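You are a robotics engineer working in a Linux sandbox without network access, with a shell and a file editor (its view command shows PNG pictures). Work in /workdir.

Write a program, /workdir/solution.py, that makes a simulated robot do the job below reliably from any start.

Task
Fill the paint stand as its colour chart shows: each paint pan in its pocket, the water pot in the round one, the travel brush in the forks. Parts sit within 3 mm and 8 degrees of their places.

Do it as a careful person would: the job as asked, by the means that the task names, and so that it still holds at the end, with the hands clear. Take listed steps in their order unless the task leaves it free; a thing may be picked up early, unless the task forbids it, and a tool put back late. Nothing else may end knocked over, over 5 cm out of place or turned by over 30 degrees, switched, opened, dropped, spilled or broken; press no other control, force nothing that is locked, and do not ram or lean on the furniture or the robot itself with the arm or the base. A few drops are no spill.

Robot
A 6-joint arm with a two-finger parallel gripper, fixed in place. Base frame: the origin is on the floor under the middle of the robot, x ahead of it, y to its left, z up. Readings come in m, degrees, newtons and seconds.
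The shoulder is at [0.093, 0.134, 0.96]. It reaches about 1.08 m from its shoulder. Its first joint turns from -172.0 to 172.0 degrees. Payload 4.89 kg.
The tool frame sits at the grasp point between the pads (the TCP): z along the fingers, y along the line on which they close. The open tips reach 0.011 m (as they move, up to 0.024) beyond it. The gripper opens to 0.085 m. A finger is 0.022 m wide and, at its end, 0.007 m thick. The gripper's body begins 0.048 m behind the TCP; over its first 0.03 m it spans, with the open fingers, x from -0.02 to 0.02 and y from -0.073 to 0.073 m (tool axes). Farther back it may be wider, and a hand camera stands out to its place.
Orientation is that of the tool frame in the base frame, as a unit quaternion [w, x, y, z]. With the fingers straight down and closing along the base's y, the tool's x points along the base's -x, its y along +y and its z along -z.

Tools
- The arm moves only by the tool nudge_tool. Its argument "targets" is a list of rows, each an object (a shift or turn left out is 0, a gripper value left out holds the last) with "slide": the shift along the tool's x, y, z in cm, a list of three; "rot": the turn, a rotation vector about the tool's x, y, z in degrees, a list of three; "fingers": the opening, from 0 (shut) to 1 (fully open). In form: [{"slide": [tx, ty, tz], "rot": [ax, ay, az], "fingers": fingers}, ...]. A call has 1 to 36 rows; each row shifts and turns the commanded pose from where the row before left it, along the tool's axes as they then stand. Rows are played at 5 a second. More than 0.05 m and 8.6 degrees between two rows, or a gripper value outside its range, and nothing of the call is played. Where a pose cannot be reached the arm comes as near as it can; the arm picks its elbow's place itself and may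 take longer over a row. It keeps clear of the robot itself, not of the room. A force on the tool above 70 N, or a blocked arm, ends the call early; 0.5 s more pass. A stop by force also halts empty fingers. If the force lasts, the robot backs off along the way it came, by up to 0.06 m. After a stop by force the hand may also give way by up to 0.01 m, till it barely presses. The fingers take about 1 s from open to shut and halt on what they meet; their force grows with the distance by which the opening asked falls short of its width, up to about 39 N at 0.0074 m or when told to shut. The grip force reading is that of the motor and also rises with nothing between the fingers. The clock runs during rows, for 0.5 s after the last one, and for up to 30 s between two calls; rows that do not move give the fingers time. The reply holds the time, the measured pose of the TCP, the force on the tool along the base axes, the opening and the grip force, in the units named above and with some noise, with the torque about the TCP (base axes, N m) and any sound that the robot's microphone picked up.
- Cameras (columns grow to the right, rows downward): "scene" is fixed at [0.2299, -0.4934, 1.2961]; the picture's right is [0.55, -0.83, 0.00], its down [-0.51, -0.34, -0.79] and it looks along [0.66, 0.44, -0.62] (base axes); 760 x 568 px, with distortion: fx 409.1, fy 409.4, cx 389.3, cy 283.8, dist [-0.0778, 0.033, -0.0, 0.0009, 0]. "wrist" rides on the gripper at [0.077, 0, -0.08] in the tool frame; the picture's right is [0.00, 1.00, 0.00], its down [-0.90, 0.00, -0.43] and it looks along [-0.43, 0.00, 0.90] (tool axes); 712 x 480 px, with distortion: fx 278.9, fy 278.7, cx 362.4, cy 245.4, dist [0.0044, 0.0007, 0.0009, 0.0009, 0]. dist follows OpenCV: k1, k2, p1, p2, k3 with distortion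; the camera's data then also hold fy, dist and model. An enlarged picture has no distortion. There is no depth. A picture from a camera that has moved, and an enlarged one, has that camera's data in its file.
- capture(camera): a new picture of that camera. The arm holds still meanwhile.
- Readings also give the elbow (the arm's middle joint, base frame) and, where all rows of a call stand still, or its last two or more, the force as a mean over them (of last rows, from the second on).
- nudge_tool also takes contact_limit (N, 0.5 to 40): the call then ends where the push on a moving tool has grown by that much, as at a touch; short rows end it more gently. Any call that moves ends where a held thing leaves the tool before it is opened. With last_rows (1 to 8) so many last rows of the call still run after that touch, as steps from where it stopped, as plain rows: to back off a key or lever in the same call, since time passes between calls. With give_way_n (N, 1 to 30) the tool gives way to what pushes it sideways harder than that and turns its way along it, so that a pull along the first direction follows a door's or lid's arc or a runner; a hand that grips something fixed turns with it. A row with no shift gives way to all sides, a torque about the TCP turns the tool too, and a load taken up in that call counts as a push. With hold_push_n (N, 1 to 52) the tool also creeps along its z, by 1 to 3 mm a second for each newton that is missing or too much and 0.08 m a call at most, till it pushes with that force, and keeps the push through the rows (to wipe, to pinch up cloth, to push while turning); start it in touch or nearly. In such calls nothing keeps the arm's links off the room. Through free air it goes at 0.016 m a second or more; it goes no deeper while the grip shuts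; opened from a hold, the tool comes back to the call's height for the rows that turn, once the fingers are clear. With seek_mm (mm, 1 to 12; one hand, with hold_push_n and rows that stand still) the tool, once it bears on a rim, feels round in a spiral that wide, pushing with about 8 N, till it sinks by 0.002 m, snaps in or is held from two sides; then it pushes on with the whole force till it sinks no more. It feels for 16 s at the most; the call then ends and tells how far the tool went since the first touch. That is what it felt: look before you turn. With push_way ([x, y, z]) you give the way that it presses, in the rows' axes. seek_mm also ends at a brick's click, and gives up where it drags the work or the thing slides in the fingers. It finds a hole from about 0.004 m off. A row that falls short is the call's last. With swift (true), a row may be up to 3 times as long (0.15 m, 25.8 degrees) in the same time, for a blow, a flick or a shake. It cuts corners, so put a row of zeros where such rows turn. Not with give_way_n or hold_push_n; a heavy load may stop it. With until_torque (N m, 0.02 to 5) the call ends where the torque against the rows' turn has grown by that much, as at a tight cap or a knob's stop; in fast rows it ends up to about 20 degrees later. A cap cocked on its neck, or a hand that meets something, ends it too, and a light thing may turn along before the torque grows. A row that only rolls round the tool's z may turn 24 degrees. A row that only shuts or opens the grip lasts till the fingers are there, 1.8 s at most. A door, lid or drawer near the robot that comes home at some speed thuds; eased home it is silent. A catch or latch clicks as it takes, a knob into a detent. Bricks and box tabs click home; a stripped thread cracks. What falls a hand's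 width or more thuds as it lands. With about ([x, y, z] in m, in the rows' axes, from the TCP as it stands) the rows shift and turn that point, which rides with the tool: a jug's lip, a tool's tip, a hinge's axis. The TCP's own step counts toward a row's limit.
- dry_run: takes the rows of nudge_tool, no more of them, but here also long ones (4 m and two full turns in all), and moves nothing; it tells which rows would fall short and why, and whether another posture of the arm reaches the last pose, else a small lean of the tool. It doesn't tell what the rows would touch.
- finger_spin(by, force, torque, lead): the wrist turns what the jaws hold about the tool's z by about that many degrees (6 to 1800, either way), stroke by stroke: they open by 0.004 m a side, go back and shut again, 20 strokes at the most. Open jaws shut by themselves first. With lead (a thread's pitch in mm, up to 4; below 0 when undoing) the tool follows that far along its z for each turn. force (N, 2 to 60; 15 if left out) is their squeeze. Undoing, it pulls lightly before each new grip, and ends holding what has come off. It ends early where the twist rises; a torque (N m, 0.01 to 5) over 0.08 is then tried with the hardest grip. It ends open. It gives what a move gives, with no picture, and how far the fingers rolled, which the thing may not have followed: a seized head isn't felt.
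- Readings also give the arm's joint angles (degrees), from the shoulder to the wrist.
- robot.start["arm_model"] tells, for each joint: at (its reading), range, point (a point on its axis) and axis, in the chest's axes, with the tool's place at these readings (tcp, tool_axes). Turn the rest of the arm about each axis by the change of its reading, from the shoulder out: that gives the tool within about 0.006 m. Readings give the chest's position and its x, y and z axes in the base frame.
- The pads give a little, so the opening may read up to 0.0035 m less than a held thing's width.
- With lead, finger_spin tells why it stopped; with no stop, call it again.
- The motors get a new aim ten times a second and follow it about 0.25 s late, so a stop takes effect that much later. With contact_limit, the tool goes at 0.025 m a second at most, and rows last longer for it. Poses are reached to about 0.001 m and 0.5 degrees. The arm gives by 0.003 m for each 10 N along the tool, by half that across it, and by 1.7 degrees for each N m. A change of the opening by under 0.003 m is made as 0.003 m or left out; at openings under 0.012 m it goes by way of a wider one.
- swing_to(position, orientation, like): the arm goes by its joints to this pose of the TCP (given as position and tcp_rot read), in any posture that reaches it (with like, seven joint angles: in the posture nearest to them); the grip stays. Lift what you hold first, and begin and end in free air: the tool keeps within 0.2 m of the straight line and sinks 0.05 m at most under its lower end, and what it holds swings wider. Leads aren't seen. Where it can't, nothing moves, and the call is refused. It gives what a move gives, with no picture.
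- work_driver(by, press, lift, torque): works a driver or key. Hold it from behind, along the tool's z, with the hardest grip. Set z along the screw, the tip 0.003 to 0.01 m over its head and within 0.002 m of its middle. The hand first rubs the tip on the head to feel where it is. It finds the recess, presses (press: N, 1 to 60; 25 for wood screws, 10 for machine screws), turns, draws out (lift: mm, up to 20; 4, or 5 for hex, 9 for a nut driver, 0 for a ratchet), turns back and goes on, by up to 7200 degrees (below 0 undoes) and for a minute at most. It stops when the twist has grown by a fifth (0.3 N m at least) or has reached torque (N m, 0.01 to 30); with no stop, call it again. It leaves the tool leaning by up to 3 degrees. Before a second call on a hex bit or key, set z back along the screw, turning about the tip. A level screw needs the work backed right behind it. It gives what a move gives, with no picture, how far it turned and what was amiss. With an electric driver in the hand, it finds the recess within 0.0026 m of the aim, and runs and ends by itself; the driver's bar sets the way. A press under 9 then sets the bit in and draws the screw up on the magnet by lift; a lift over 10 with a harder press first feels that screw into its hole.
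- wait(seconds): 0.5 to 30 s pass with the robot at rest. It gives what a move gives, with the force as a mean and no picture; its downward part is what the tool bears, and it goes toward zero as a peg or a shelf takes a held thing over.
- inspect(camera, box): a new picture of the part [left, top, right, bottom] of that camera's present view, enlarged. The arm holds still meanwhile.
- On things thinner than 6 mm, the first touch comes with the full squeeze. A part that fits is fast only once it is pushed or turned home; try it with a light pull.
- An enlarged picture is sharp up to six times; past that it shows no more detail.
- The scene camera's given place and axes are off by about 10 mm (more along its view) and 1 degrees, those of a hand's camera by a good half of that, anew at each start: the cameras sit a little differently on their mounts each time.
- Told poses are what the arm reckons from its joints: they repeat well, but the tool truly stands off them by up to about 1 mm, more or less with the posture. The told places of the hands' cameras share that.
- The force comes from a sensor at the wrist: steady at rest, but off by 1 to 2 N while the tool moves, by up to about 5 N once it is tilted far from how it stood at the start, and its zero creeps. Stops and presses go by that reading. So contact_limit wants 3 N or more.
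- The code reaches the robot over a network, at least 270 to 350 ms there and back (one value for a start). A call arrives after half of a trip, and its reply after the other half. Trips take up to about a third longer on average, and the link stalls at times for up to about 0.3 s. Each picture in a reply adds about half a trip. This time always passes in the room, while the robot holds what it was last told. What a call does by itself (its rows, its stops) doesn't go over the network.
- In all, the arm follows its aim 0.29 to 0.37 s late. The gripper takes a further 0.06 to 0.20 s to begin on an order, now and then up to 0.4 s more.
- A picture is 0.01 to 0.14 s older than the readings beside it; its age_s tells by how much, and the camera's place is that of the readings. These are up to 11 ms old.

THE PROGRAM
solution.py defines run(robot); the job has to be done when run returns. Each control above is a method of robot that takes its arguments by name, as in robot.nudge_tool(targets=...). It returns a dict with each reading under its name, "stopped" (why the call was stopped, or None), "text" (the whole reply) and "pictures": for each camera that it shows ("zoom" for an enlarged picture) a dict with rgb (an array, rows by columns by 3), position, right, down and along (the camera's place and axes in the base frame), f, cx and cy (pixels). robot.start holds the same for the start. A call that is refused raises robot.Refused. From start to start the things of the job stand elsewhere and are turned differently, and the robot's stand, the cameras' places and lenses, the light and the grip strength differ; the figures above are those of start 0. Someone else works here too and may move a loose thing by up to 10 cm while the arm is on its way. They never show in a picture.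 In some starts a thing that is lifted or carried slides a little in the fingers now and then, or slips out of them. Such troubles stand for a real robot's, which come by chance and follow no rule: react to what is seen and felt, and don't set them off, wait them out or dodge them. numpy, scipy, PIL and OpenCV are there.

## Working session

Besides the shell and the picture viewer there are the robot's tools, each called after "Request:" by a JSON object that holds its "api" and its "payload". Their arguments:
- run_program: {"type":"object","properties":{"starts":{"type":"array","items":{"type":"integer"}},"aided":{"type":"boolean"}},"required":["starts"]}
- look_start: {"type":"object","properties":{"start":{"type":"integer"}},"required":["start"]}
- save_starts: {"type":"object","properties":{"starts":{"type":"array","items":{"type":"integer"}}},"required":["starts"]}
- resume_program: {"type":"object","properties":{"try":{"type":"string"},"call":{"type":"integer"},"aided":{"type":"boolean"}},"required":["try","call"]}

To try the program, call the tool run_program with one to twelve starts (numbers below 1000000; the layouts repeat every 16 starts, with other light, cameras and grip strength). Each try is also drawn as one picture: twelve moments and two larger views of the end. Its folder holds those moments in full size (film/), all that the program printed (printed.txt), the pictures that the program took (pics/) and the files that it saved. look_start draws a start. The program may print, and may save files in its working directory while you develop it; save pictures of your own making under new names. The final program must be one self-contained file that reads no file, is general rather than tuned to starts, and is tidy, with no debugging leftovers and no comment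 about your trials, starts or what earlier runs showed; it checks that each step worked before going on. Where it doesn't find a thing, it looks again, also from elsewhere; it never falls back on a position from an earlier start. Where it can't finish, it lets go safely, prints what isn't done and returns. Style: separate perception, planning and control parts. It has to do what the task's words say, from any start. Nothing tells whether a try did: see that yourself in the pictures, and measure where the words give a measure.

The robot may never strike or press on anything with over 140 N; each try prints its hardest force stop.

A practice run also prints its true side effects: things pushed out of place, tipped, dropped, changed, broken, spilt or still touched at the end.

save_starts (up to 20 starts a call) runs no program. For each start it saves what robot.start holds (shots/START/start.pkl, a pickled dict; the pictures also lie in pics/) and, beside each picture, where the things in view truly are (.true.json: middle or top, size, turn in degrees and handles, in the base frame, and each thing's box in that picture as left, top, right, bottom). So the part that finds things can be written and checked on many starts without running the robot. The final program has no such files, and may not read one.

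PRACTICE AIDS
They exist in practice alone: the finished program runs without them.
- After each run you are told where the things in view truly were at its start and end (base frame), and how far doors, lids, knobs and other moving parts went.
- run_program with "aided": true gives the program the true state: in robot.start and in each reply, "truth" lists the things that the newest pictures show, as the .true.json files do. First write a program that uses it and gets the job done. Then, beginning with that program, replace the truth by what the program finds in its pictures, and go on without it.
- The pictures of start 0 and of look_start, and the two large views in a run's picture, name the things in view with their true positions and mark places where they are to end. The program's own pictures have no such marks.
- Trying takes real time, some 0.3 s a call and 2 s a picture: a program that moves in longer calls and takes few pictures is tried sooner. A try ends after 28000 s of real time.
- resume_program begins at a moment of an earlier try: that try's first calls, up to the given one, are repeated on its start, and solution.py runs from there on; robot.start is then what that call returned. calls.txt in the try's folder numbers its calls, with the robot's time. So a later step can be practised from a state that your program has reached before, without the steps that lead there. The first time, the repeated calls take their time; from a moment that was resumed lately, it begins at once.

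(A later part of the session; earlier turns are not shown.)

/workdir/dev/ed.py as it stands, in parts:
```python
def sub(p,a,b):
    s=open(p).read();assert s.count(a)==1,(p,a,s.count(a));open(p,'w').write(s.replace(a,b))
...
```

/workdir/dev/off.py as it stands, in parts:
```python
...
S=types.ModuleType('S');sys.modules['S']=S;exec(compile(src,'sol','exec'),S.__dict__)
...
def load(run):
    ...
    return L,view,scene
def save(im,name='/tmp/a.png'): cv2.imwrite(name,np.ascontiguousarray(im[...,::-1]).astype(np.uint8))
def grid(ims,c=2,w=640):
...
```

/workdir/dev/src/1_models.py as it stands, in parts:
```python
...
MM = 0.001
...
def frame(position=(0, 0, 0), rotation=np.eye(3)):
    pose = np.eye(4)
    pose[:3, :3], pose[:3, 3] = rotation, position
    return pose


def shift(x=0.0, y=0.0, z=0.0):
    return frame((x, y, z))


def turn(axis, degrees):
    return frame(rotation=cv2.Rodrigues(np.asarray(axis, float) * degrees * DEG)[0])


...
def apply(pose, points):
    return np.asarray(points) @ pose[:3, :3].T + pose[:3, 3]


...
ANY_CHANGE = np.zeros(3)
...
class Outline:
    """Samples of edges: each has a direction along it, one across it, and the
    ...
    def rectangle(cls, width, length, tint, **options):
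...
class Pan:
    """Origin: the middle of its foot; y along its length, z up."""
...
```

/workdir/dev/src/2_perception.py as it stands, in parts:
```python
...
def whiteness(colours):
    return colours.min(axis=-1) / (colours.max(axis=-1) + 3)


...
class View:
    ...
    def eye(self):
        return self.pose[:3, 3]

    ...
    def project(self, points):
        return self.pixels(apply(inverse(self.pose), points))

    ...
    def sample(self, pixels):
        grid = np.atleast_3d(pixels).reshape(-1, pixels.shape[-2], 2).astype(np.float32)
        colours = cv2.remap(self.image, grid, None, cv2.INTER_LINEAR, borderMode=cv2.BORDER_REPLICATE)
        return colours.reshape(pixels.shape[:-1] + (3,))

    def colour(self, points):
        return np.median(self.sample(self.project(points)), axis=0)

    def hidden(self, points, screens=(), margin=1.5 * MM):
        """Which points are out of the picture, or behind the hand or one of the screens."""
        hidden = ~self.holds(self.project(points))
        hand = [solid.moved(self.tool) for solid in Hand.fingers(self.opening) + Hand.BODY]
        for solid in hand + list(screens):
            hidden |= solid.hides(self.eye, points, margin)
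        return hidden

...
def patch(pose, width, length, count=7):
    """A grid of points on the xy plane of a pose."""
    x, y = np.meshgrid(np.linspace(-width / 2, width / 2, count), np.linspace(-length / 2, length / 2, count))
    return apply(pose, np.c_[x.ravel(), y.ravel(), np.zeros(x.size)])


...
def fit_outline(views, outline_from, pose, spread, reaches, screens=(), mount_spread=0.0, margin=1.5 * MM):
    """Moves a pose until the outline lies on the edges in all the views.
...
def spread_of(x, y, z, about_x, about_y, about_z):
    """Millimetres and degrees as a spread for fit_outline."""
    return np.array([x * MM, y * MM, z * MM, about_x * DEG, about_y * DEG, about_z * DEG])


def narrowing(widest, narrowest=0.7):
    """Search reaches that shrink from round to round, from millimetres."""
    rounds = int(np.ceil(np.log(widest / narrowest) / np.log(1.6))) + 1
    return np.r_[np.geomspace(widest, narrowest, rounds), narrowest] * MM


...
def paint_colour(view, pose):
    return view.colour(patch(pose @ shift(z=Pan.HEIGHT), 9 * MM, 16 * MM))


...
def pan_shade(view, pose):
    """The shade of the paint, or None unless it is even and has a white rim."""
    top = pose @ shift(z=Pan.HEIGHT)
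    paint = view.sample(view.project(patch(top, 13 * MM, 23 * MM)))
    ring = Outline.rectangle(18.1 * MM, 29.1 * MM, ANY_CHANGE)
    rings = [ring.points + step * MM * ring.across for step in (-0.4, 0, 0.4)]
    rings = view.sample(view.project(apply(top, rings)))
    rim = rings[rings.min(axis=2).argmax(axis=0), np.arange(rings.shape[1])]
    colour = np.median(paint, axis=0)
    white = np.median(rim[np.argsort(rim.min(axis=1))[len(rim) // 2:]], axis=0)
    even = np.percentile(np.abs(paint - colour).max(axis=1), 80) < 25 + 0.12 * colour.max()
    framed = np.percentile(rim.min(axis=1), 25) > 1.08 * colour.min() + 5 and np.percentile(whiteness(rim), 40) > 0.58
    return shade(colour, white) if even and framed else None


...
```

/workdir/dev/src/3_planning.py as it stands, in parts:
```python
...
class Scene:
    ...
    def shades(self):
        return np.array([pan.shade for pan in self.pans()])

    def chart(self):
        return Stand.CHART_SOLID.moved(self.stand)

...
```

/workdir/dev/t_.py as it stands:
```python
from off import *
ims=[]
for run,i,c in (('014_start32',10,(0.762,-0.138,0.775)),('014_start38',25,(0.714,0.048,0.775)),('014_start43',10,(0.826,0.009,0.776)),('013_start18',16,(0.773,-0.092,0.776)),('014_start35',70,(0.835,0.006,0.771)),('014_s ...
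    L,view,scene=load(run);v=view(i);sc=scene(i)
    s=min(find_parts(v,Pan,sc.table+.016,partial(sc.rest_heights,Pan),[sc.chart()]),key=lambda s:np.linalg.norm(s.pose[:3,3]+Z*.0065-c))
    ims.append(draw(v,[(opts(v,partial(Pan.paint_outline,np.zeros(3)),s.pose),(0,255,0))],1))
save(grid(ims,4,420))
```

```bash
cd /workdir; cat dev/src/5_job.py
```

```text
# =============================================================================
# The job
# =============================================================================

class Scout:
    """Moves the hand camera about to keep the scene up to date."""
    BENCH_HEIGHTS = (0.77, 0.73, 0.81)
    LOOKOUTS = [(0.74, -0.04, 1.11), (0.72, 0.04, 1.11), (0.70, 0.25, 1.11), (0.70, -0.33, 1.11),
                (0.55, 0.0, 1.11), (0.84, 0.0, 1.11)]

    def __init__(self, pilot):
        self.pilot, self.arm, self.scene, self.chain = pilot, pilot.arm, pilot.scene, pilot.arm.chain

    def look_from(self, tool, points=None, margin=0):
        self.pilot.travel(tool, settle=2)
        if not self.arm.held_width and self.arm.opening < Hand.WIDEST - 5 * MM:
            self.arm.open_to(Hand.WIDEST)
        return self.arm.look(points, margin)

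    def overviews(self):
        for lookout in self.LOOKOUTS:
            yield self.look_from(self.chain.eased(self.chain.tool_at(np.array(lookout), -Z, 0)))

    def stand_views(self, count, enlarged=True):
        """Views of the stand from different sides."""
        for tool in calibration_viewpoints(self.chain, self.arm.mount, self.scene.stand, count):
            yield self.look_from(tool, apply(self.scene.stand, Stand.EXTENT) if enlarged else None, margin=20)

    # --- the stand -----------------------------------------------------------

    def survey(self):
        """Finds the stand, calibrates the camera on it, reads the chart and finds the parts."""
        for overview in self.overviews():
            stands = (find_stand(overview, height) for height in self.BENCH_HEIGHTS)
            stand = next((stand for stand in stands if stand is not None), None)
            if stand is not None and self.study_stand(stand):
                overview.pose = overview.told @ self.arm.mount_error
                for _ in self.sweep([board[:3, 3] for board in self.boards_in(overview)]):
                    if all(part.pose is not None for part in self.scene.parts):
                        break
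                return
        raise NotFound("the paint stand was not found")

    def study_stand(self, stand):
        self.scene.set_stand(stand)
        sights = [(view, find_stand(view, stand[2, 3])) for view in self.stand_views(6)]
        views, stands = ([sight[k] for sight in sights if sight[1] is not None] for k in (0, 1))
        stand = calibrate(views, stands) if len(views) >= 4 else None
        shades = None if stand is None else read_chart(views, stand)
        if shades is None:
            return False
        self.arm.mount_error = inverse(views[0].told) @ views[0].pose
        self.scene.set_stand(stand)
        for part, shade in zip(self.scene.parts, shades):
            part.shade = shade
        return True

    def track_stand(self, view):
        """Refines the stand's pose from a view. Returns whether it was seen where it was thought to be."""
        scene, load = self.scene, self.pilot.load()
        screens = [part.solid for part in scene.missing() if part.pose is not None]
        screens += [load.moved(view.tool)] if load else []
        stand = see_stand(view, scene.stand, scene.contents(), screens)
        if stand is not None:
            scene.move_stand(stand)
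        return stand is not None

    def locate_stand(self, view):
        """Makes sure of the stand's pose: from this view, or, if it has been moved, from others."""
        if self.track_stand(view):
            return
        scene = self.scene
        for view in itertools.chain([self.arm.look()], self.overviews()):
            if self.track_stand(view):
                return
            stand = find_stand(view, scene.stand[2, 3], scene.contents())
            if stand is not None:
                scene.move_stand(stand)
                self.track_stand(view)
                return
        raise NotFound("the paint stand is no longer found")

    def clutter(self):
        scene = self.scene
        views = list(self.stand_views(3, enlarged=False))
        self.locate_stand(views[-1])
        return find_clutter(views, (*scene.stand[:2, 3], scene.table), scene.obstacles()[1:])

    # --- the parts -----------------------------------------------------------

    def boards_in(self, view):
        return find_boards(view, self.scene.table + Board.THICK, [self.scene.chart()])

    def observe(self, view, shape, height, around=None, radius=0.3):
        """Updates the poses of the loose parts of one shape that a view shows, and returns those parts."""
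        scene, seen = self.scene, []
        sightings = find_parts(view, shape, height, partial(scene.rest_heights, shape), [scene.chart()], around, radius)
        parts = [part for part in scene.parts if part.shape is shape]
        sightings = [sighting for sighting in sightings
                     if all(distance(sighting.pose, part.pose) > 8 * MM for part in parts if part.seated)]
        mismatch = np.array([[mismatch_of(sighting, part.shade, part.pose) for sighting in sightings]
                             for part in parts])
        for row, column in zip(*linear_sum_assignment(np.minimum(mismatch, MISMATCH))):
            if mismatch[row, column] < MISMATCH and not parts[row].seated:
                scene.note_part(parts[row], sightings[column].pose)
                seen.append(parts[row])
        if shape is Pot and seen:
            self.arm.cast = colour_cast(view, seen[0].pose)
        return seen

    def sweep(self, likely):
        """Views from above, each taken in: of the likely spots, then all round the stand."""
        scene = self.scene
        spots = [scene.stand[:3, 3] + (x, y, 0) for x in (-0.1, 0.08) for y in np.arange(-2, 3) * 0.2]
        spots.sort(key=lambda spot: np.linalg.norm(spot - self.arm.pose[:3, 3]))
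        for spot in likely + spots:
            target = np.r_[spot[:2], scene.table + Board.THICK]
            tool = overhead_viewpoint(self.chain, self.arm.mount, target, 0.26)
            if tool is None:
                continue
            view = self.look_from(tool, patch(frame(target), 0.24, 0.24, 3))
            self.track_stand(view)
            for shape, height in scene.usual_heights():
                self.observe(view, shape, height)
            for shape in {part.shape for part in scene.parts if part.pose is None}:
                self.observe(view, shape, scene.table + Brush.RADIUS * (shape is Brush))
            for board in self.boards_in(view):
                scene.note_board(board)
            yield view

    def examine(self, part, near, eye):
        """Measures from several sides how a part lies, which may be at about this pose as seen from an eye."""
        scene, shape = self.scene, part.shape
        middle, size = apply(near, shape.SOLID.pose[:3, 3]), 2 * shape.SOLID.half.max() + 0.05
        tools = side_viewpoints(self.chain, self.arm.mount, scene, middle)
        if len(tools) < 2:
            return
        views = [self.look_from(tool, patch(frame(middle), size, size, 3)) for tool in tools]
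        sighting = (see_fallen_brush(views, near, eye, scene.screens(part)) if shape is Brush
                    else see_fallen_white(views, shape, middle, scene.shades(), scene.screens(part)))
        if sighting is None:
            return
        if sighting.shade is not None:
            part = min(scene.pans(), key=lambda pan: mismatch_of(sighting, pan.shade))
        scene.note_part(part, sighting.pose)
        if scene.lies_level(part):
            self.observe(views[-1], shape, part.pose[2, 3], middle, size)

    def find(self, part):
        """Looks for a part, however it lies."""
        scene, tried = self.scene, []
        part.forget()
        for view in self.sweep([self.arm.pose[:3, 3]]):
            if part.pose is not None and not part.seated:
                self.examine(part, part.pose, view.eye)
            if part.pose is None and part.shape is not Brush:
                for spot in white_spots(view, scene.table, [scene.chart()] + scene.part_solids(), scene.paints())[:3]:
                    if part.pose is None and all(np.linalg.norm(spot - other) > 20 * MM for other in tried):
                        tried.append(spot)
                        self.examine(part, frame(spot) @ inverse(part.shape.SOLID.pose), view.eye)
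            if part.pose is not None:
                return
        raise NotFound("it is not found anywhere")

    def still_there(self, part):
        """Looks at a part and its neighbours from where the hand is. Returns whether it has stayed put."""
        before, scene, level = part.pose, self.scene, self.scene.lies_level(part)
        middle, size = part.solid.pose[:3, 3], 2 * part.shape.SOLID.half.max() + 0.08
        view = self.arm.look(patch(frame(middle), size, size, 3), margin=0)
        for shape, height in scene.usual_heights():
            if shape is not Brush and not (level and shape is part.shape):
                self.observe(view, shape, height, middle, size)
        if level:
            seen = part in self.observe(view, part.shape, before[2, 3], middle, size)
        else:
            fit = fit_freely([view if part.shape is Brush else view.colourless()], part.shape, [before],
                             scene.screens(part))
            part.pose, seen = before, fit.support > 0.55 and distance(fit.pose, before) < 8 * MM
        if not seen:
            self.pilot.back_off()
            self.find(part)
        return seen and distance(part.pose, before) < 6 * MM

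    def measure_hold(self):
        pilot = self.pilot
        view = self.arm.look(pilot.load().moved(self.arm.pose).corners(), margin=14)
        pose = see_in_hand(view, pilot.part.shape, view.tool @ pilot.hold.held)
        if pose is not None:
            pilot.hold = replace(pilot.hold, held=inverse(view.tool) @ pose)

    def sits(self, part, view):
        """Whether a view shows the part in its seat."""
        scene = self.scene
        sighting = SEE[part.shape](view, scene.stand @ part.seat, spread_of(2, 2, 0, 0, 0, 3), narrowing(1.5),
                                   [scene.chart()] + scene.part_solids([part]))
        if sighting and mismatch_of(sighting, part.shade) < MISMATCH:
            scene.note_part(part, sighting.pose)
            return part.seated
        return False

    def check_seats(self):
        """Looks the stand over, and forgets the parts that no view shows in their seats."""
        doubtful = [part for part in self.scene.parts if part.seated]
        for view in self.stand_views(3):
            self.locate_stand(view)
            doubtful = [part for part in doubtful if not self.sits(part, view)]
            if not doubtful:
                return
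        for part in doubtful:
            part.forget()


class Job:
    ROUNDS, ATTEMPTS, SLIDES = 3, 7, 4

    def __init__(self, robot):
        self.arm, self.scene = Arm(robot), Scene()
        self.chain = self.arm.chain
        self.pilot = Pilot(self.arm, self.scene)
        self.scout = Scout(self.pilot)
        self.slides_left = self.SLIDES
        self.way_back = np.eye(4)       # from the stand to where it was before the hand slid it

    # --- one part ------------------------------------------------------------

    def plan_pick(self, part):
        """The pick, and whether it can go straight on to the seat."""
        direct = part.tilt < 30 and plan_transfer(self.chain, self.scene, part, part.pose, self.pilot.roll())
        stop = direct or plan_rescue(self.chain, self.scene, part, self.pilot.roll())
        if stop is None:
            raise Setback("there is no room or reach to take it")
        return stop, bool(direct)

    def pick(self, part):
        """Takes a part from where it lies. Returns whether the hold suits its seat."""
        arm, pilot, confirmed = self.arm, self.pilot, False
        for _ in range(5):
            stop, direct = self.plan_pick(part)
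            way = way_out(stop.tool)
            if abs(arm.opening - stop.opening) > MM:
                arm.open_to(stop.opening)
            if not (confirmed and close(arm.pose, way[-1], 8 * MM, 5)):
                pilot.travel(way[-1])
            if confirmed:
                break
            confirmed = self.scout.still_there(part)
        else:
            raise Setback("it does not stay where it is seen")
        if not arm.follow(way[2::-1], speed=0.025, guard=5, settle=1):
            raise Setback("the fingers met something on the way down")
        if not arm.grasp(stop.hold.width):
            arm.open_to(max(stop.opening, arm.opening + 5 * MM))
            raise Setback("the fingers did not close on it")
        pilot.part, pilot.hold = part, stop.hold
        part.forget()
        pilot.back_off()
        return direct

    def plan_seating(self, part):
        stop = seat_stop(self.chain, self.scene.stand, part, self.pilot.hold, self.pilot.roll())
        if stop is None:
            raise Setback("it cannot reach its place as it is held")
        return stop

    def line_up(self, part, height):
        """Brings the held part over its seat until a fresh look at both agrees, and returns the stop."""
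        pilot, scene = self.pilot, self.scene
        for _ in range(4):
            stop = self.plan_seating(part)
            seat = inverse(scene.stand) @ stop.pose
            pilot.travel(raised(stop.tool, height), speed=0.025, guard=7, settle=3)
            self.scout.measure_hold()
            window = Stand.BASE_SOLID.corners() * (0.75 if part.shape is Pan else 1.3)
            self.scout.locate_stand(self.arm.look(apply(stop.pose, window)))
            stop = replace(stop, hold=pilot.hold, pose=scene.stand @ seat)
            if close(self.arm.pose, raised(stop.tool, height), 2.5 * MM, 3):
                return stop
        raise Setback("it does not line up with its place")

    def place(self, part):
        """Puts the held part into its seat, lets go and checks it."""
        arm, pilot, scene = self.arm, self.pilot, self.scene
        sinks = HANDLING[part.shape].sinks
        hover = sinks + 11 * MM
        gate = frame(scene.stand[:3, :3] @ (0, -45 * MM, hover + 25 * MM)) @ self.plan_seating(part).tool
        pilot.travel(self.chain.eased(gate), speed=0.15)
        self.scout.locate_stand(arm.look(apply(scene.stand, Stand.BASE_SOLID.corners())))
        for _ in range(3):
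            stop = self.line_up(part, hover)
            tool, left = stop.tool, hover
            if arm.follow([raised(tool, hover - 2 * MM), raised(tool, sinks + 2 * MM)], 0.025, guard=5, settle=1):
                left = pilot.lower(tool)
            if 1.5 * MM < left < sinks + 1.5 * MM:
                left = (arm.feel_in() - tool)[2, 3]
            if left < 1.5 * MM:
                break
            arm.follow([raised(tool, hover)], speed=0.03)
        else:
            raise Setback("it does not go in")
        arm.open_to(stop.opening)
        pilot.back_off()
        view = arm.look(apply(stop.pose, Stand.BASE_SOLID.corners() * 0.75))
        part.pose, part.seated = stop.pose, True
        self.scout.track_stand(view)
        if not self.scout.sits(part, view):
            self.scout.find(part)
        if not part.seated:
            raise Setback("it does not sit in its place")

    def set_down(self):
        """Leaves the held part on a free spot; if there is none, on what lies under the hand."""
        arm, pilot, part = self.arm, self.pilot, self.pilot.part
        stop = plan_set_down(self.chain, self.scene, part, pilot.hold, arm.pose)
        if stop:
            pilot.travel(way_out(stop.tool)[-1], speed=0.15)
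        depth = (arm.pose if stop is None else stop.tool)[2, 3] - self.scene.table
        if stop is None or arm.follow(way_out(stop.tool)[1:2], speed=0.025, guard=5):
            if arm.follow([raised(arm.pose, -depth - 10 * MM)], speed=0.008, guard=4):
                raise Setback("there is nothing under it to set it on")
        part.pose = arm.pose @ pilot.hold.held
        arm.open_to(stop.opening if stop else pilot.hold.width + 5 * MM)
        pilot.back_off()
        if part.tilt > 4:
            part.forget()

    def recover(self):
        """After a setback: gets the hand empty and clear."""
        for _ in range(3):
            try:
                if self.arm.held_width and not self.pilot.load():
                    self.arm.open_to(30 * MM)
                self.pilot.back_off()
                if self.pilot.load():
                    self.set_down()
                return
            except Setback as setback:
                print(f"While letting go: {setback}.")

    def fit(self, part):
        """Gets one part into its seat."""
        fell = False
        for _ in range(self.ATTEMPTS):
            try:
                if fell:
                    self.scout.check_seats()
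                    fell = False
                self.bring_seats_in_reach()
                if part.pose is None:
                    self.scout.find(part)
                if not part.seated and not self.pick(part):
                    self.set_down()
                    continue
                if not part.seated:
                    self.place(part)
                return
            except Setback as setback:
                print(f"Setback with {part.name}: {setback}.")
                part.forget()
                self.recover()
                fell = isinstance(setback, Slip)
                if isinstance(setback, NotFound):
                    return

    # --- the stand -----------------------------------------------------------

    def slide_stand(self, way):
        """Takes the stand by the top of its chart and slides it along a way over the table."""
        arm, pilot, scene = self.arm, self.pilot, self.scene
        pinch, back = plan_pinch(self.chain, way), shift(z=-PINCH_BACK)
        arm.open_to(30 * MM)
        pilot.travel(way[0] @ pinch @ back, settle=2)
        self.scout.locate_stand(arm.look())
        if not close(scene.stand @ pinch @ back, arm.pose, 4 * MM, 3):
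            return
        if not arm.follow([way[0] @ pinch], speed=0.025, guard=5, settle=1):
            raise Setback("the fingers met something on the way to the chart")
        pilot.part = None
        if arm.grasp(Stand.CHART_THICK):
            arm.follow([pose @ pinch for pose in way[1:]], speed=0.025, guard=14, settle=1)
            scene.move_stand(arm.pose @ inverse(pinch))
            self.way_back = inverse(scene.stand) @ way[0] @ self.way_back
        arm.open_to(30 * MM)
        arm.follow([arm.pose @ back], speed=0.05)
        self.scout.locate_stand(next(self.scout.stand_views(1)))

    def bring_seats_in_reach(self):
        scene = self.scene
        while self.slides_left and out_of_reach(self.chain, scene.stand, scene.missing()):
            self.slides_left -= 1
            goal = plan_slide(self.chain, scene, self.scout.clutter())
            if goal is None:
                self.slides_left = 0
            else:
                self.slide_stand(sliding(scene.stand, goal))

    def put_stand_back(self):
        for _ in range(3):
            if close(self.way_back, np.eye(4), 25 * MM, 20):
                return
            way = sliding(self.scene.stand, self.scene.stand @ self.way_back)
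            while way and not (slide_is_free(self.scene, way) and plan_pinch(self.chain, way) is not None):
                way.pop()
            if len(way) > 1:
                self.slide_stand(way)

    # --- all of it -----------------------------------------------------------

    def fill(self):
        """Tries each missing part once: the pans, then the pot, then the brush."""
        tried = []
        while waiting := [part for part in self.scene.missing() if part not in tried]:
            waiting = [part for part in waiting if part.shape is waiting[0].shape]
            part = easiest(self.chain, self.scene, waiting, self.pilot.roll())
            self.fit(part)
            tried.append(part)

    def run(self):
        try:
            self.scout.survey()
        except Setback as setback:
            print(f"Nothing is done: {setback}.")
            return
        for _ in range(self.ROUNDS):
            self.fill()
            try:
                self.put_stand_back()
                self.scout.check_seats()
            except Setback as setback:
                print(f"Setback with the stand: {setback}.")
                self.recover()
                continue
            if not self.scene.missing():
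                break
        missing = [part.name for part in self.scene.missing()]
        print(f"Not in place: {', '.join(missing)}." if missing else "The stand is filled.")


def run(robot):
    Job(robot).run()
```

```bash
cd /workdir; cat dev/tail.py; cat dev/sum.sh; cat dev/t8.py
```

```text
# ---- development logging ----
import pickle as _pk, time as _tm, traceback as _tb
_LOG=[];_T={}
def _r(v,k=1): return np.round(np.asarray(v,float),k).tolist()
def _sh(p): return f"{_r(p[:3,3]*1e3)} yaw {bearing(p[:3,0]):.1f} tilt {angle_between(p[:3,2],Z):.1f}"
class _Spy:
    def __init__(s,r): s.r=r;s.start=r.start;s.Refused=r.Refused;s.n=0
    def drop(s,kw):
        j=_JOB[0];rows=kw['targets'];part=j.pilot.part
        if not j.pilot.load() or len(kw)>1 or len(rows)<12 or 'place' not in [f.name for f in _tb.extract_stack()]: return None
        done=_T.setdefault('dropped',[]);rng=_T.setdefault('rng',np.random.default_rng(int(j.scene.stand[0,3]*1e7)))
        if part in done or (part.shape is Pan and (sum(p.shape is Pan for p in done)>=DROPS or rng.random()>.5)): return None
        done.append(part);k=int(rng.integers(1,len(rows)-4));w=j.pilot.hold.width
        rows=[dict(r) for r in rows[:k+4]];rows[k]['fingers']=(w+.012)/.085
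        s.r.nudge_tool(targets=rows);s.n+=1
        o=dict(s.r.nudge_tool(targets=[{'fingers':max(w-.007,0)/.085},{}]));o['stopped']='test drop';_p('! TEST DROP',part.name,'at',o['position']);return o
    def __getattr__(s,k):
        def f(**kw):
            o=(s.drop(kw) if k=='nudge_tool' and DROPS else None) or getattr(s.r,k)(**kw);s.n+=1
            if 'time' in o:_T['t']=o['time']
            _T['n']=s.n
            if o.get('truth') and k=='inspect': _T['truth']=o['truth']
            ls=[l for l in o['text'].split('\n') if k!='inspect' and not l.startswith(('joints allow','the tool went','time','position','tcp_rot','torque','joint','elbow','chest','finger_f','mean f','force','gripper_w')) and 'as much as was asked' not in l]
            if ls: print(f'   [{s.n}]',k,ls,'width',o.get('gripper_width'))
            return o
        return f
def _wrap(owner,name,after):
    old=getattr(owner,name) if not isinstance(owner,dict) else owner[name]
    def new(*a,**k):
        r=old(*a,**k);after(r,*a,**k);return r
    if isinstance(owner,dict): owner[name]=new
    else: setattr(owner,name,new)
_N=[0]
def _look(v,arm,*a,**k):
    v.index=len(_LOG)
    _LOG.append(dict(call=_T.get('n'),t=_T.get('t'),focal=v.focal,centre=v.centre,told=v.told,tool=v.tool,opening=v.opening,err=arm.mount_error,truth=_T.get('truth'),notes=[],
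        scene=_snap()))
_JOB=[]
def _snap():
    sc=_JOB[0].scene
    if sc.stand is None: return None
    pl=_JOB[0].pilot
    return dict(stand=sc.stand,table=sc.table,boards=list(sc.boards),load=pl.load() and (pl.part.shape.__name__,pl.hold.held),parts=[dict(name=p.name,shape=p.shape.__name__,shade=p.shade,pose=p.pose,seated=p.seated) for p in sc.parts])
_wrap(Arm,'look',_look)
def _p(*a): print(f'[{_T.get("n")}]',*a)
def _hand(r,view,shape,exp,*a,**k):
    _LOG[view.index]['notes'].append(('hand',shape.__name__,exp,r))
    if r is not None:
        ax=frame(exp[:3,3],view.tool[:3,:3]);d=inverse(ax)@r@inverse(exp)@ax
        _p(f'  v{view.index} in hand',_r(d[:3,3]*1e3,2),_r(rotation_between(np.eye(4),d)))
    else: _p(f'! v{view.index} NOT SEEN in hand')
_wrap(globals(),'see_in_hand',_hand)
def _cal(r,views,stands): 
    e=inverse(views[0].told)@views[0].pose
    _p('! calibration FAILED' if r is None else 'calibrated '+_sh(r),len(views),'mount',_r(e[:3,3]*1e3),_r(rotation_between(np.eye(4),e),2))
_wrap(globals(),'calibrate',_cal)
_wrap(globals(),'fit_outline',lambda r,*a,**k:_T.update(fit0=_T.get('fit'),fit=r))
_ts=Scout.track_stand
def _ts2(s,view):
    a=s.scene.stand;r=_ts(s,view);d=inverse(a)@s.scene.stand;f=max(_T['fit'],_T['fit0'],key=lambda f:f.support)
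    who=_tb.extract_stack()[-2].name
    if r or who!='sweep': _p(' ' if r else '!',f'v{view.index} track {who} {r} sup {f.support:.2f} seen {f.seen:.2f}',_r(d[:3,3]*1e3,2),_r(rotation_between(np.eye(4),d),2))
    return r
Scout.track_stand=_ts2
_wrap(globals(),'find_stand',lambda r,v,*a:_JOB[0].scene.parts[0].shade is not None and _p(f'! v{v.index} find_stand',r is not None and _sh(r)))
def _pl(r,job,part):
    s=r[0];_p(f't={_T["t"]} {part.name}',_sh(part.pose),f'direct {r[1]} hold {s.hold.width*1e3:.0f}/{s.hold.cost:.1f} roll {s.roll} open {s.opening*1e3:.0f} cost {s.cost:.1f}')
_wrap(Job,'plan_pick',_pl)
_wrap(Pilot,'lower',lambda r,p,tool:_p('  left',round(r*1e3,2),'- 0',p.arm.reading['force'],bool(p.arm.reading['stopped'])))
def _sits(r,s,part,view):
    if part.pose is None: return
    o,a=s.scene.seat_error(part,part.pose)
    if not r or _tb.extract_stack()[-3].name=='place': _p(' ' if r else '!',f'v{view.index} sits',part.name,_r(o*1e3),round(a,1),r,f'sup {_T["fit"].support:.2f} seen {_T["fit"].seen:.2f}')
_wrap(Scout,'sits',_sits)
def _true(name):
    return [(t['name'][:6],t['centre'],t['yaw'],t.get('tilt')) for t in _T.get('truth') or [] if np.linalg.norm(np.array(t['centre'])-name)<.02 and 'board' not in t['name']]
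def _ex(r,s,part,near,eye):
    _LOG[-1]['notes'].append(('examine',s.scene.parts.index(part),[near],eye,part.pose))
    c=apply(near,part.shape.SOLID.pose[:3,3])
    _p('!',f'v{len(_LOG)-1} examined',part.name,_r(c*1e3,0),'->',part.pose is not None and (_r(part.solid.pose[:3,3]*1e3),round(bearing(part.pose[:3,0])),round(part.tilt)),_true(c))
_wrap(Scout,'examine',_ex)
_fi=Arm.feel_in
def _fi2(arm):
    a=arm.pose;r=_fi(arm);_p('  left',round((r-a)[2,3]*1e3,2),'felt 9 tool',_r((inverse(a)@r)[:3,3]*1e3,2),arm.reading['force']);return r
Arm.feel_in=_fi2
_wrap(Job,'slide_stand',lambda r,j,way:_p('! slid from',_sh(way[0]),'goal',_sh(way[-1]),'got',_sh(j.scene.stand)))
_wrap(Job,'set_down',lambda r,j:_p('! set down',_sh(j.arm.pose@j.pilot.hold.held),'lean',round(angle_between(j.arm.pose[:3,2],-Z))))
_wrap(Job,'__init__',lambda r,j,*a:_JOB.append(j))
_run=run
def run(robot):
    import sys,io
    _T['verbose']=VERBOSE
    t0=_tm.time();out=sys.stdout;sys.stdout=open('log.txt','w',buffering=1)
    try: _run(_Spy(robot))
    except Exception: _tb.print_exc(file=sys.stdout);print('CRASH',file=out)
    finally:
        _pk.dump(_LOG,open('log.pkl','wb'));sys.stdout=out
        j=_JOB[0];print('seated',sum(p.seated for p in j.scene.parts),'real s',int(_tm.time()-t0),'pics',len(_LOG))
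#!/bin/bash
# short summary of the logs of one run
for d in /workdir/runs/$1*; do echo "== $(basename $d) left: $(grep '  left' $d/log.txt | awk '{printf "%.1f%s ",$3,($5>4?"p":"")}')"; grep -v '^\[[0-9]*\]  \|^\[[0-9]*\] t=\|calibrated\|^The stand is filled' $d/log.txt | cut -c1-${2:-200}; done
from off import *
NAMES='yellow red purple teal brown orange pink blue green black water travel'.split()
W=[]
for run in sys.argv[1:]:
  L,view,scene=load(run)
  for i in range(7,len(L)):
    if L[i]['scene'].get('load') and i%4: continue
    v=view(i);sc=scene(i)
    for k,nm in enumerate(NAMES[:10]):
      for t in L[i]['truth']:
        if t['name'].startswith(nm) and t['tilt']<3 and t['centre'][2]<.774:
          pose=frame(np.array(t['centre'])-Z*.0062)@turn(Z,t['yaw'])
          if v.hidden(patch(pose@shift(z=.013),.022,.033),[sc.chart()]+[p.solid for p in sc.parts[10:] if p.pose is not None]).any() or np.linalg.norm(v.eye-pose[:3,3])>.36: continue
          fit=fit_outline([v],partial(Pan.paint_outline,paint_colour(v,pose)),pose,spread_of(9,9,15,0,0,8),narrowing(2.5,.8),[sc.chart()],margin=0.)
          if fit.support<.75: continue
          top=fit.pose@shift(z=.013);ring = Outline.rectangle(18.1 * MM, 29.1 * MM, ANY_CHANGE)
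          rings = v.sample(v.project(apply(top,[ring.points + step * MM * ring.across for step in (-0.4, 0, 0.4)])))
          rim = rings[rings.min(axis=2).argmax(axis=0), np.arange(rings.shape[1])]
          sh=pan_shade(v,fit.pose)
          W.append((np.percentile(whiteness(rim),40),sh is None,9 if sh is None else np.linalg.norm(sh-sc.parts[k].shade),k,t['centre'][2]>.7715))
W=np.array(W,float);print(len(W),'whiteness pct',np.percentile(W[:,0],[0,.5,1,5,50]).round(2),'none',W[:,1].sum(),'mismatch loose',np.percentile(W[(W[:,2]<9)&(W[:,4]>0),2],[50,90,99,100]).round(2),'seated',np.percentile(W[(W[:,2]<9)&(W[:,4]==0),2],[50,90,99,100]).round(2))
print(W[W[:,1]>0].round(2))
```

```bash
cd /workdir/dev; cat ed.py run.sh t7.py; ls ../runs | tail -20; time python3 t8.py 014_start32 014_start35 014_start41 014_start42 014_start45 2>&1 | tail -40
```

```text
def sub(p,a,b):
    s=open(p).read();assert s.count(a)==1,(p,a,s.count(a));open(p,'w').write(s.replace(a,b))
def between(p,a,b,new):
    s=open(p).read();i=s.index(a);j=s.index(b,i) if b else len(s);open(p,'w').write(s[:i]+new+s[j:])
D='/workdir/dev/src/'
M,P,L,C,J=[D+n for n in('1_models.py','2_perception.py','3_planning.py','4_control.py','5_job.py')]
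T='/workdir/dev/tail.py'
#!/bin/bash
# run a snippet from stdin with the offline helpers
cd /workdir/dev; (echo 'from off import *'; cat) > t_.py; python3 t_.py "$@"
# all pan/pot/brush sightings in all logged views against the truth
from off import *
NAMES='yellow red purple teal brown orange pink blue green black water travel'.split()
for run in sys.argv[1:]:
  L,view,scene=load(run);n=ms=0;worst=0
  for i in range(7,len(L),3):
    v=view(i);sc=scene(i);tr={k:t for k,nm in enumerate(NAMES) for t in L[i]['truth'] if t['name'].startswith(nm)}
    got=set()
    for shape,h in sc.usual_heights()[:2]:
      for s in find_parts(v,shape,h,partial(sc.rest_heights,shape),[sc.chart()]):
        d=[mismatch_of(s,p.shade) for p in sc.parts if p.shape is shape];k=int(np.argmin(d))+(10 if shape is Pot else 0)
        c=apply(s.pose,shape.SOLID.pose[:3,3])
        if min(d)>=MISMATCH: continue
        if k in tr and np.linalg.norm(c-tr[k]['centre'])<.02: got.add(k);n+=1;worst=max(worst,min(d))
        else: print('FALSE',run,i,NAMES[k],np.round(c,3),round(min(d),2),round(s.support,2),k in tr and tr[k]['centre'],flush=True)
    for k,t in tr.items():
      if k<10 and k not in got and t['tilt']<3 and abs(t['centre'][2]-.772)<.001:
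        top=frame(np.array(t['centre'])+Z*.0065)@turn(Z,t['yaw'])
        if not v.hidden(patch(top,.026,.037),[sc.chart()]+[p.solid for p in sc.parts[10:] if p.pose is not None]).any() and np.linalg.norm(v.eye-top[:3,3])<.33 and angle_between(v.eye-top[:3,3],Z)<40: ms+=1;print('miss',run,i,NAMES[k],round(angle_between(v.eye-top[:3,3],Z)),flush=True)
  print(run,'seen',n,'missed',ms,'worst mismatch',round(worst,2),'cast',v.cast.round(2),flush=True)
011_start12
011_start2
011_start4
012_start12
013_start17
013_start18
013_start20
013_start28
014_start32
014_start35
014_start37
014_start38
014_start39
014_start40
014_start41
014_start42
014_start43
014_start45
014_start46
014_start47
426 whiteness pct [0.67 0.69 0.71 0.87 0.94] none 6.0 mismatch loose [0.05 0.11 0.21 0.22] seated [0.07 0.18 0.28 0.46]
[[0.91 1.   9.   1.   0.  ]
 [0.92 1.   9.   6.   0.  ]
 [0.73 1.   9.   2.   1.  ]
 [0.69 1.   9.   6.   1.  ]
 [0.91 1.   9.   6.   0.  ]
 [0.92 1.   9.   2.   0.  ]]
real	0m11.486s
user	0m11.587s
sys	0m0.088s
```

```bash
cd /workdir/dev; ./run.sh 014_start32 014_start35 014_start41 014_start42 014_start45 014_start37 014_start38 014_start39 <<'E'
NAMES='yellow red purple teal brown orange pink blue green black water travel'.split()
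ims=[]
for run in sys.argv[1:]:
  L,view,scene=load(run)
  for i in range(7,len(L)):
    if L[i]['scene'].get('load') and i%4: continue
    v=view(i);sc=scene(i)
    for k,nm in enumerate(NAMES[:10]):
      for t in L[i]['truth']:
        if t['name'].startswith(nm) and t['tilt']<3 and t['centre'][2]<.774:
          pose=frame(np.array(t['centre'])-Z*.0062)@turn(Z,t['yaw'])
          if v.hidden(patch(pose@shift(z=.013),.022,.033),[sc.chart()]+[p.solid for p in sc.parts[10:] if p.pose is not None]).any() or np.linalg.norm(v.eye-pose[:3,3])>.36: continue
          fit=fit_outline([v],partial(Pan.paint_outline,paint_colour(v,pose)),pose,spread_of(9,9,15,0,0,8),narrowing(2.5,.8),[sc.chart()],margin=0.)
          if fit.support<.75: continue
          sh=pan_shade(v,fit.pose)
          if sh is None or np.linalg.norm(sh-sc.parts[k].shade)>.28:
            top=fit.pose@shift(z=.013)
            paint = v.sample(v.project(patch(top, 13 * MM, 23 * MM)));colour=np.median(paint,axis=0)
            ring = Outline.rectangle(18.1 * MM, 29.1 * MM, ANY_CHANGE)
            rings = v.sample(v.project(apply(top,[ring.points + step * MM * ring.across for step in (-0.4, 0, 0.4)])))
            rim = rings[rings.min(axis=2).argmax(axis=0), np.arange(rings.shape[1])]
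            print(run,i,nm,bool(L[i]['scene'].get('load')),None if sh is None else (sh-sc.parts[k].shade).round(2),'even',np.percentile(np.abs(paint - colour).max(axis=1), 80).round(),(25+.12*colour.max()).round(),'rim',np.percentile(rim.min(axis=1), 25).round(),colour.round(),np.percentile(whiteness(rim),40).round(2))
            c=v.project(top[None,:3,3])[0];r=int(.03*v.focal/np.linalg.norm(v.eye-top[:3,3]))
            ims.append(cv2.resize(cv2.getRectSubPix(v.image.clip(0,255).astype(np.uint8),(2*r,2*r),tuple(c)),(160,160)))
while len(ims)%6: ims.append(ims[0]*0)
cv2.imwrite('/tmp/a.png',np.vstack([np.hstack(ims[k:k+6]) for k in range(0,len(ims),6)])[...,::-1])
E
```

```text
014_start35 64 red True None even 25.0 49.0 rim 132.0 [197. 152. 164.] 0.91
014_start35 65 purple False [ 0.21 -0.16  0.11] even 21.0 43.0 rim 132.0 [107.  98. 153.] 0.95
014_start41 98 green False [ 0.23  0.09 -0.18] even 10.0 43.0 rim 176.0 [ 95. 150. 110.] 0.94
014_start41 100 pink True None even 8.0 50.0 rim 163.0 [207. 149. 185.] 0.92
014_start42 9 purple False None even 47.0 41.0 rim 125.0 [ 91.  55. 134.] 0.73
014_start42 10 pink False None even 22.0 48.0 rim 116.0 [189. 117. 147.] 0.69
014_start45 52 pink True None even 10.0 53.0 rim 168.0 [233. 177. 215.] 0.91
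014_start45 68 purple False None even 18.0 42.0 rim 85.0 [ 96.  89. 138.] 0.92
014_start45 73 red False [ 0.25 -0.33 -0.2 ] even 22.0 47.0 rim 169.0 [181. 117. 124.] 0.94
014_start37 64 pink False None even 9.0 56.0 rim 211.0 [257. 192. 239.] 0.96
014_start37 76 pink True None even 10.0 51.0 rim 163.0 [220. 147. 185.] 0.91
014_start39 43 orange False [ 0.21 -0.17 -0.2 ] even 16.0 54.0 rim 227.0 [242. 188. 128.] 0.95
014_start39 48 pink False None even 11.0 55.0 rim 224.0 [242. 205. 250.] 0.93
014_start39 52 blue True [0.24 0.02 0.15] even 16.0 51.0 rim 186.0 [ 96. 126. 216.] 0.91
014_start39 68 red False [ 0.35 -0.3  -0.18] even 20.0 45.0 rim 130.0 [164. 106. 115.] 0.93
```

View /tmp/a.png

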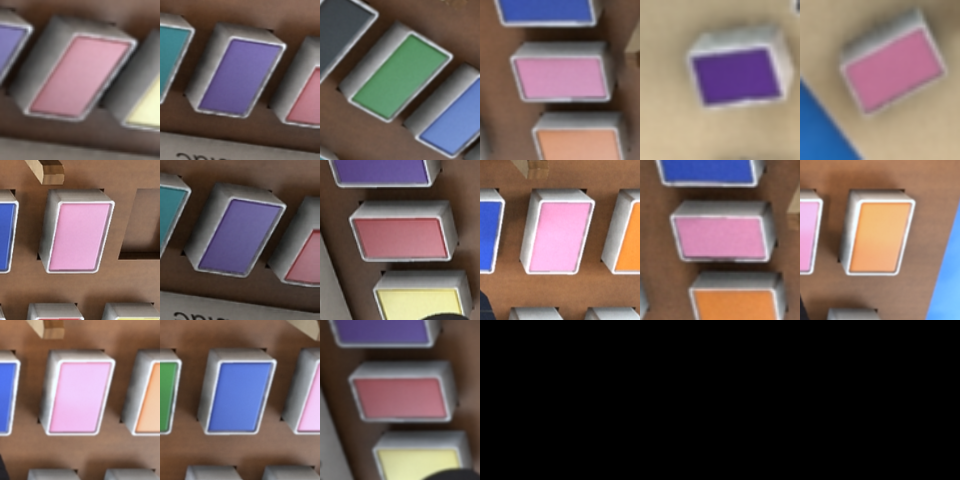

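```bash
cd /workdir/dev; python3 - <<'E'
from ed import *
sub(P,'''    framed = np.percentile(rim.min(axis=1), 25) > 1.08 * colour.min() + 5 and np.percentile(whiteness(rim), 40) > 0.58
''','''    framed = white.min() > 1.08 * colour.min() + 5 and np.percentile(whiteness(rim), 40) > 0.62
''')
E
python3 t8.py 014_start32 014_start35 014_start41 014_start42 014_start45 014_start37 014_start39 2>&1 | tail; ./run.sh <<'E'
NAMES='yellow red purple teal brown orange pink blue green black'.split()
for run in ['014_start32','014_start39','014_start45']:
  L,view,scene=load(run);sc=scene(20);S=sc.shades()
  D=np.linalg.norm(S[:,None]-S[None],axis=2)+9*np.eye(10)
  print(run,[(NAMES[i],NAMES[j],round(D[i,j],2)) for i in range(10) for j in range(i) if D[i,j]<.5])
E
(python3 t7.py 014_start32 014_start35 014_start37 014_start38 > /tmp/o1 2>&1 & python3 t7.py 014_start39 014_start40 014_start45 014_start47 > /tmp/o2 2>&1; wait); cat /tmp/o1 /tmp/o2
```

```text
586 whiteness pct [0.67 0.7  0.73 0.88 0.94] none 1.0 mismatch loose [0.05 0.13 0.19 0.22] seated [0.07 0.19 0.32 0.74]
[[0.73 1.   9.   2.   1.  ]]
014_start32 [('brown', 'yellow', np.float64(0.48)), ('brown', 'red', np.float64(0.32)), ('orange', 'yellow', np.float64(0.29)), ('orange', 'red', np.float64(0.28)), ('orange', 'brown', np.float64(0.3)), ('pink', 'red', np.float64(0.48)), ('pink', 'purple', np.float64(0.46)), ('pink', 'brown', np.float64(0.42)), ('pink', 'orange', np.float64(0.45)), ('blue', 'purple', np.float64(0.31)), ('blue', 'teal', np.float64(0.42)), ('black', 'purple', np.float64(0.43)), ('black', 'brown', np.float64(0.34)), ('black', 'blue', np.float64(0.5)), ('black', 'green', np.float64(0.48))]
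014_start39 [('brown', 'yellow', np.float64(0.46)), ('brown', 'red', np.float64(0.33)), ('orange', 'yellow', np.float64(0.31)), ('orange', 'red', np.float64(0.29)), ('orange', 'brown', np.float64(0.33)), ('pink', 'red', np.float64(0.47)), ('pink', 'purple', np.float64(0.48)), ('pink', 'brown', np.float64(0.46)), ('blue', 'purple', np.float64(0.37)), ('blue', 'teal', np.float64(0.43)), ('black', 'purple', np.float64(0.46)), ('black', 'brown', np.float64(0.36))]
014_start45 [('brown', 'red', np.float64(0.35)), ('orange', 'yellow', np.float64(0.32)), ('orange', 'red', np.float64(0.31)), ('orange', 'brown', np.float64(0.33)), ('pink', 'purple', np.float64(0.5)), ('pink', 'brown', np.float64(0.46)), ('pink', 'orange', np.float64(0.5)), ('blue', 'purple', np.float64(0.37)), ('blue', 'teal', np.float64(0.44)), ('black', 'purple', np.float64(0.47)), ('black', 'brown', np.float64(0.35))]
FALSE 014_start32 10 brown [ 0.741 -0.072  0.775] 0.15 0.82 [0.812, -0.301, 0.772]
014_start32 seen 62 missed 0 worst mismatch 0.19 cast [1.04 1.   0.95]
miss 014_start35 19 black 21
FALSE 014_start35 64 pink [0.835 0.006 0.771] 0.26 1.0 [0.818, 0.056, 0.77]
FALSE 014_start35 67 pink [0.834 0.006 0.771] 0.16 1.0 [0.818, 0.056, 0.77]
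FALSE 014_start35 70 pink [0.835 0.006 0.771] 0.11 1.0 [0.818, 0.056, 0.77]
014_start35 seen 49 missed 1 worst mismatch 0.28 cast [1.03 1.01 0.96]
FALSE 014_start37 43 black [0.755 0.038 0.788] 0.17 0.98 [0.775, 0.315, 0.772]
014_start37 seen 61 missed 0 worst mismatch 0.19 cast [0.99 1.01 1.  ]
FALSE 014_start38 7 pink [ 0.574 -0.274  0.772] 0.29 0.85 [0.664, -0.143, 0.772]
FALSE 014_start38 16 brown [0.649 0.105 0.785] 0.17 1.0 [0.734, -0.19, 0.772]
FALSE 014_start38 31 black [0.741 0.107 0.787] 0.25 0.85 [0.676, 0.293, 0.772]
FALSE 014_start38 37 black [0.772 0.108 0.785] 0.15 1.0 [0.676, 0.293, 0.772]
FALSE 014_start38 52 black [0.712 0.055 0.787] 0.22 0.97 [0.676, 0.293, 0.772]
014_start38 seen 60 missed 0 worst mismatch 0.12 cast [0.98 1.   1.02]
FALSE 014_start39 25 pink [ 0.851 -0.048  0.77 ] 0.14 1.0 [0.698, -0.246, 0.772]
FALSE 014_start39 28 pink [ 0.851 -0.048  0.771] 0.11 0.92 [0.698, -0.246, 0.772]
FALSE 014_start39 40 yellow [0.859 0.012 0.771] 0.27 1.0 [0.879, -0.034, 0.77]
FALSE 014_start39 43 yellow [0.859 0.012 0.77 ] 0.26 1.0 [0.879, -0.034, 0.77]
FALSE 014_start39 55 pink [0.859 0.012 0.771] 0.27 1.0 [0.831, 0.0, 0.77]
FALSE 014_start39 67 pink [ 0.852 -0.048  0.77 ] 0.16 1.0 [0.831, 0.0, 0.77]
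014_start39 seen 45 missed 0 worst mismatch 0.29 cast [1.05 1.   0.95]
014_start40 seen 61 missed 0 worst mismatch 0.12 cast [0.99 1.01 1.  ]
FALSE 014_start45 31 brown [ 0.925 -0.073  0.771] 0.24 1.0 [0.823, -0.357, 0.772]
FALSE 014_start45 37 black [ 0.836 -0.102  0.787] 0.14 0.97 [0.787, 0.14, 0.772]
FALSE 014_start45 58 pink [ 0.92  -0.07   0.776] 0.23 1.0 [0.911, -0.024, 0.77]
FALSE 014_start45 67 pink [ 0.918 -0.072  0.776] 0.27 1.0 [0.911, -0.024, 0.77]
FALSE 014_start45 70 pink [ 0.924 -0.073  0.771] 0.17 1.0 [0.91, -0.024, 0.77]
FALSE 014_start45 73 pink [ 0.924 -0.073  0.771] 0.12 1.0 [0.91, -0.024, 0.77]
014_start45 seen 54 missed 0 worst mismatch 0.29 cast [1.03 1.   0.97]
FALSE 014_start47 37 brown [0.812 0.028 0.787] 0.15 1.0 [0.888, -0.083, 0.77]
014_start47 seen 51 missed 0 worst mismatch 0.17 cast [0.99 0.99 1.02]
```

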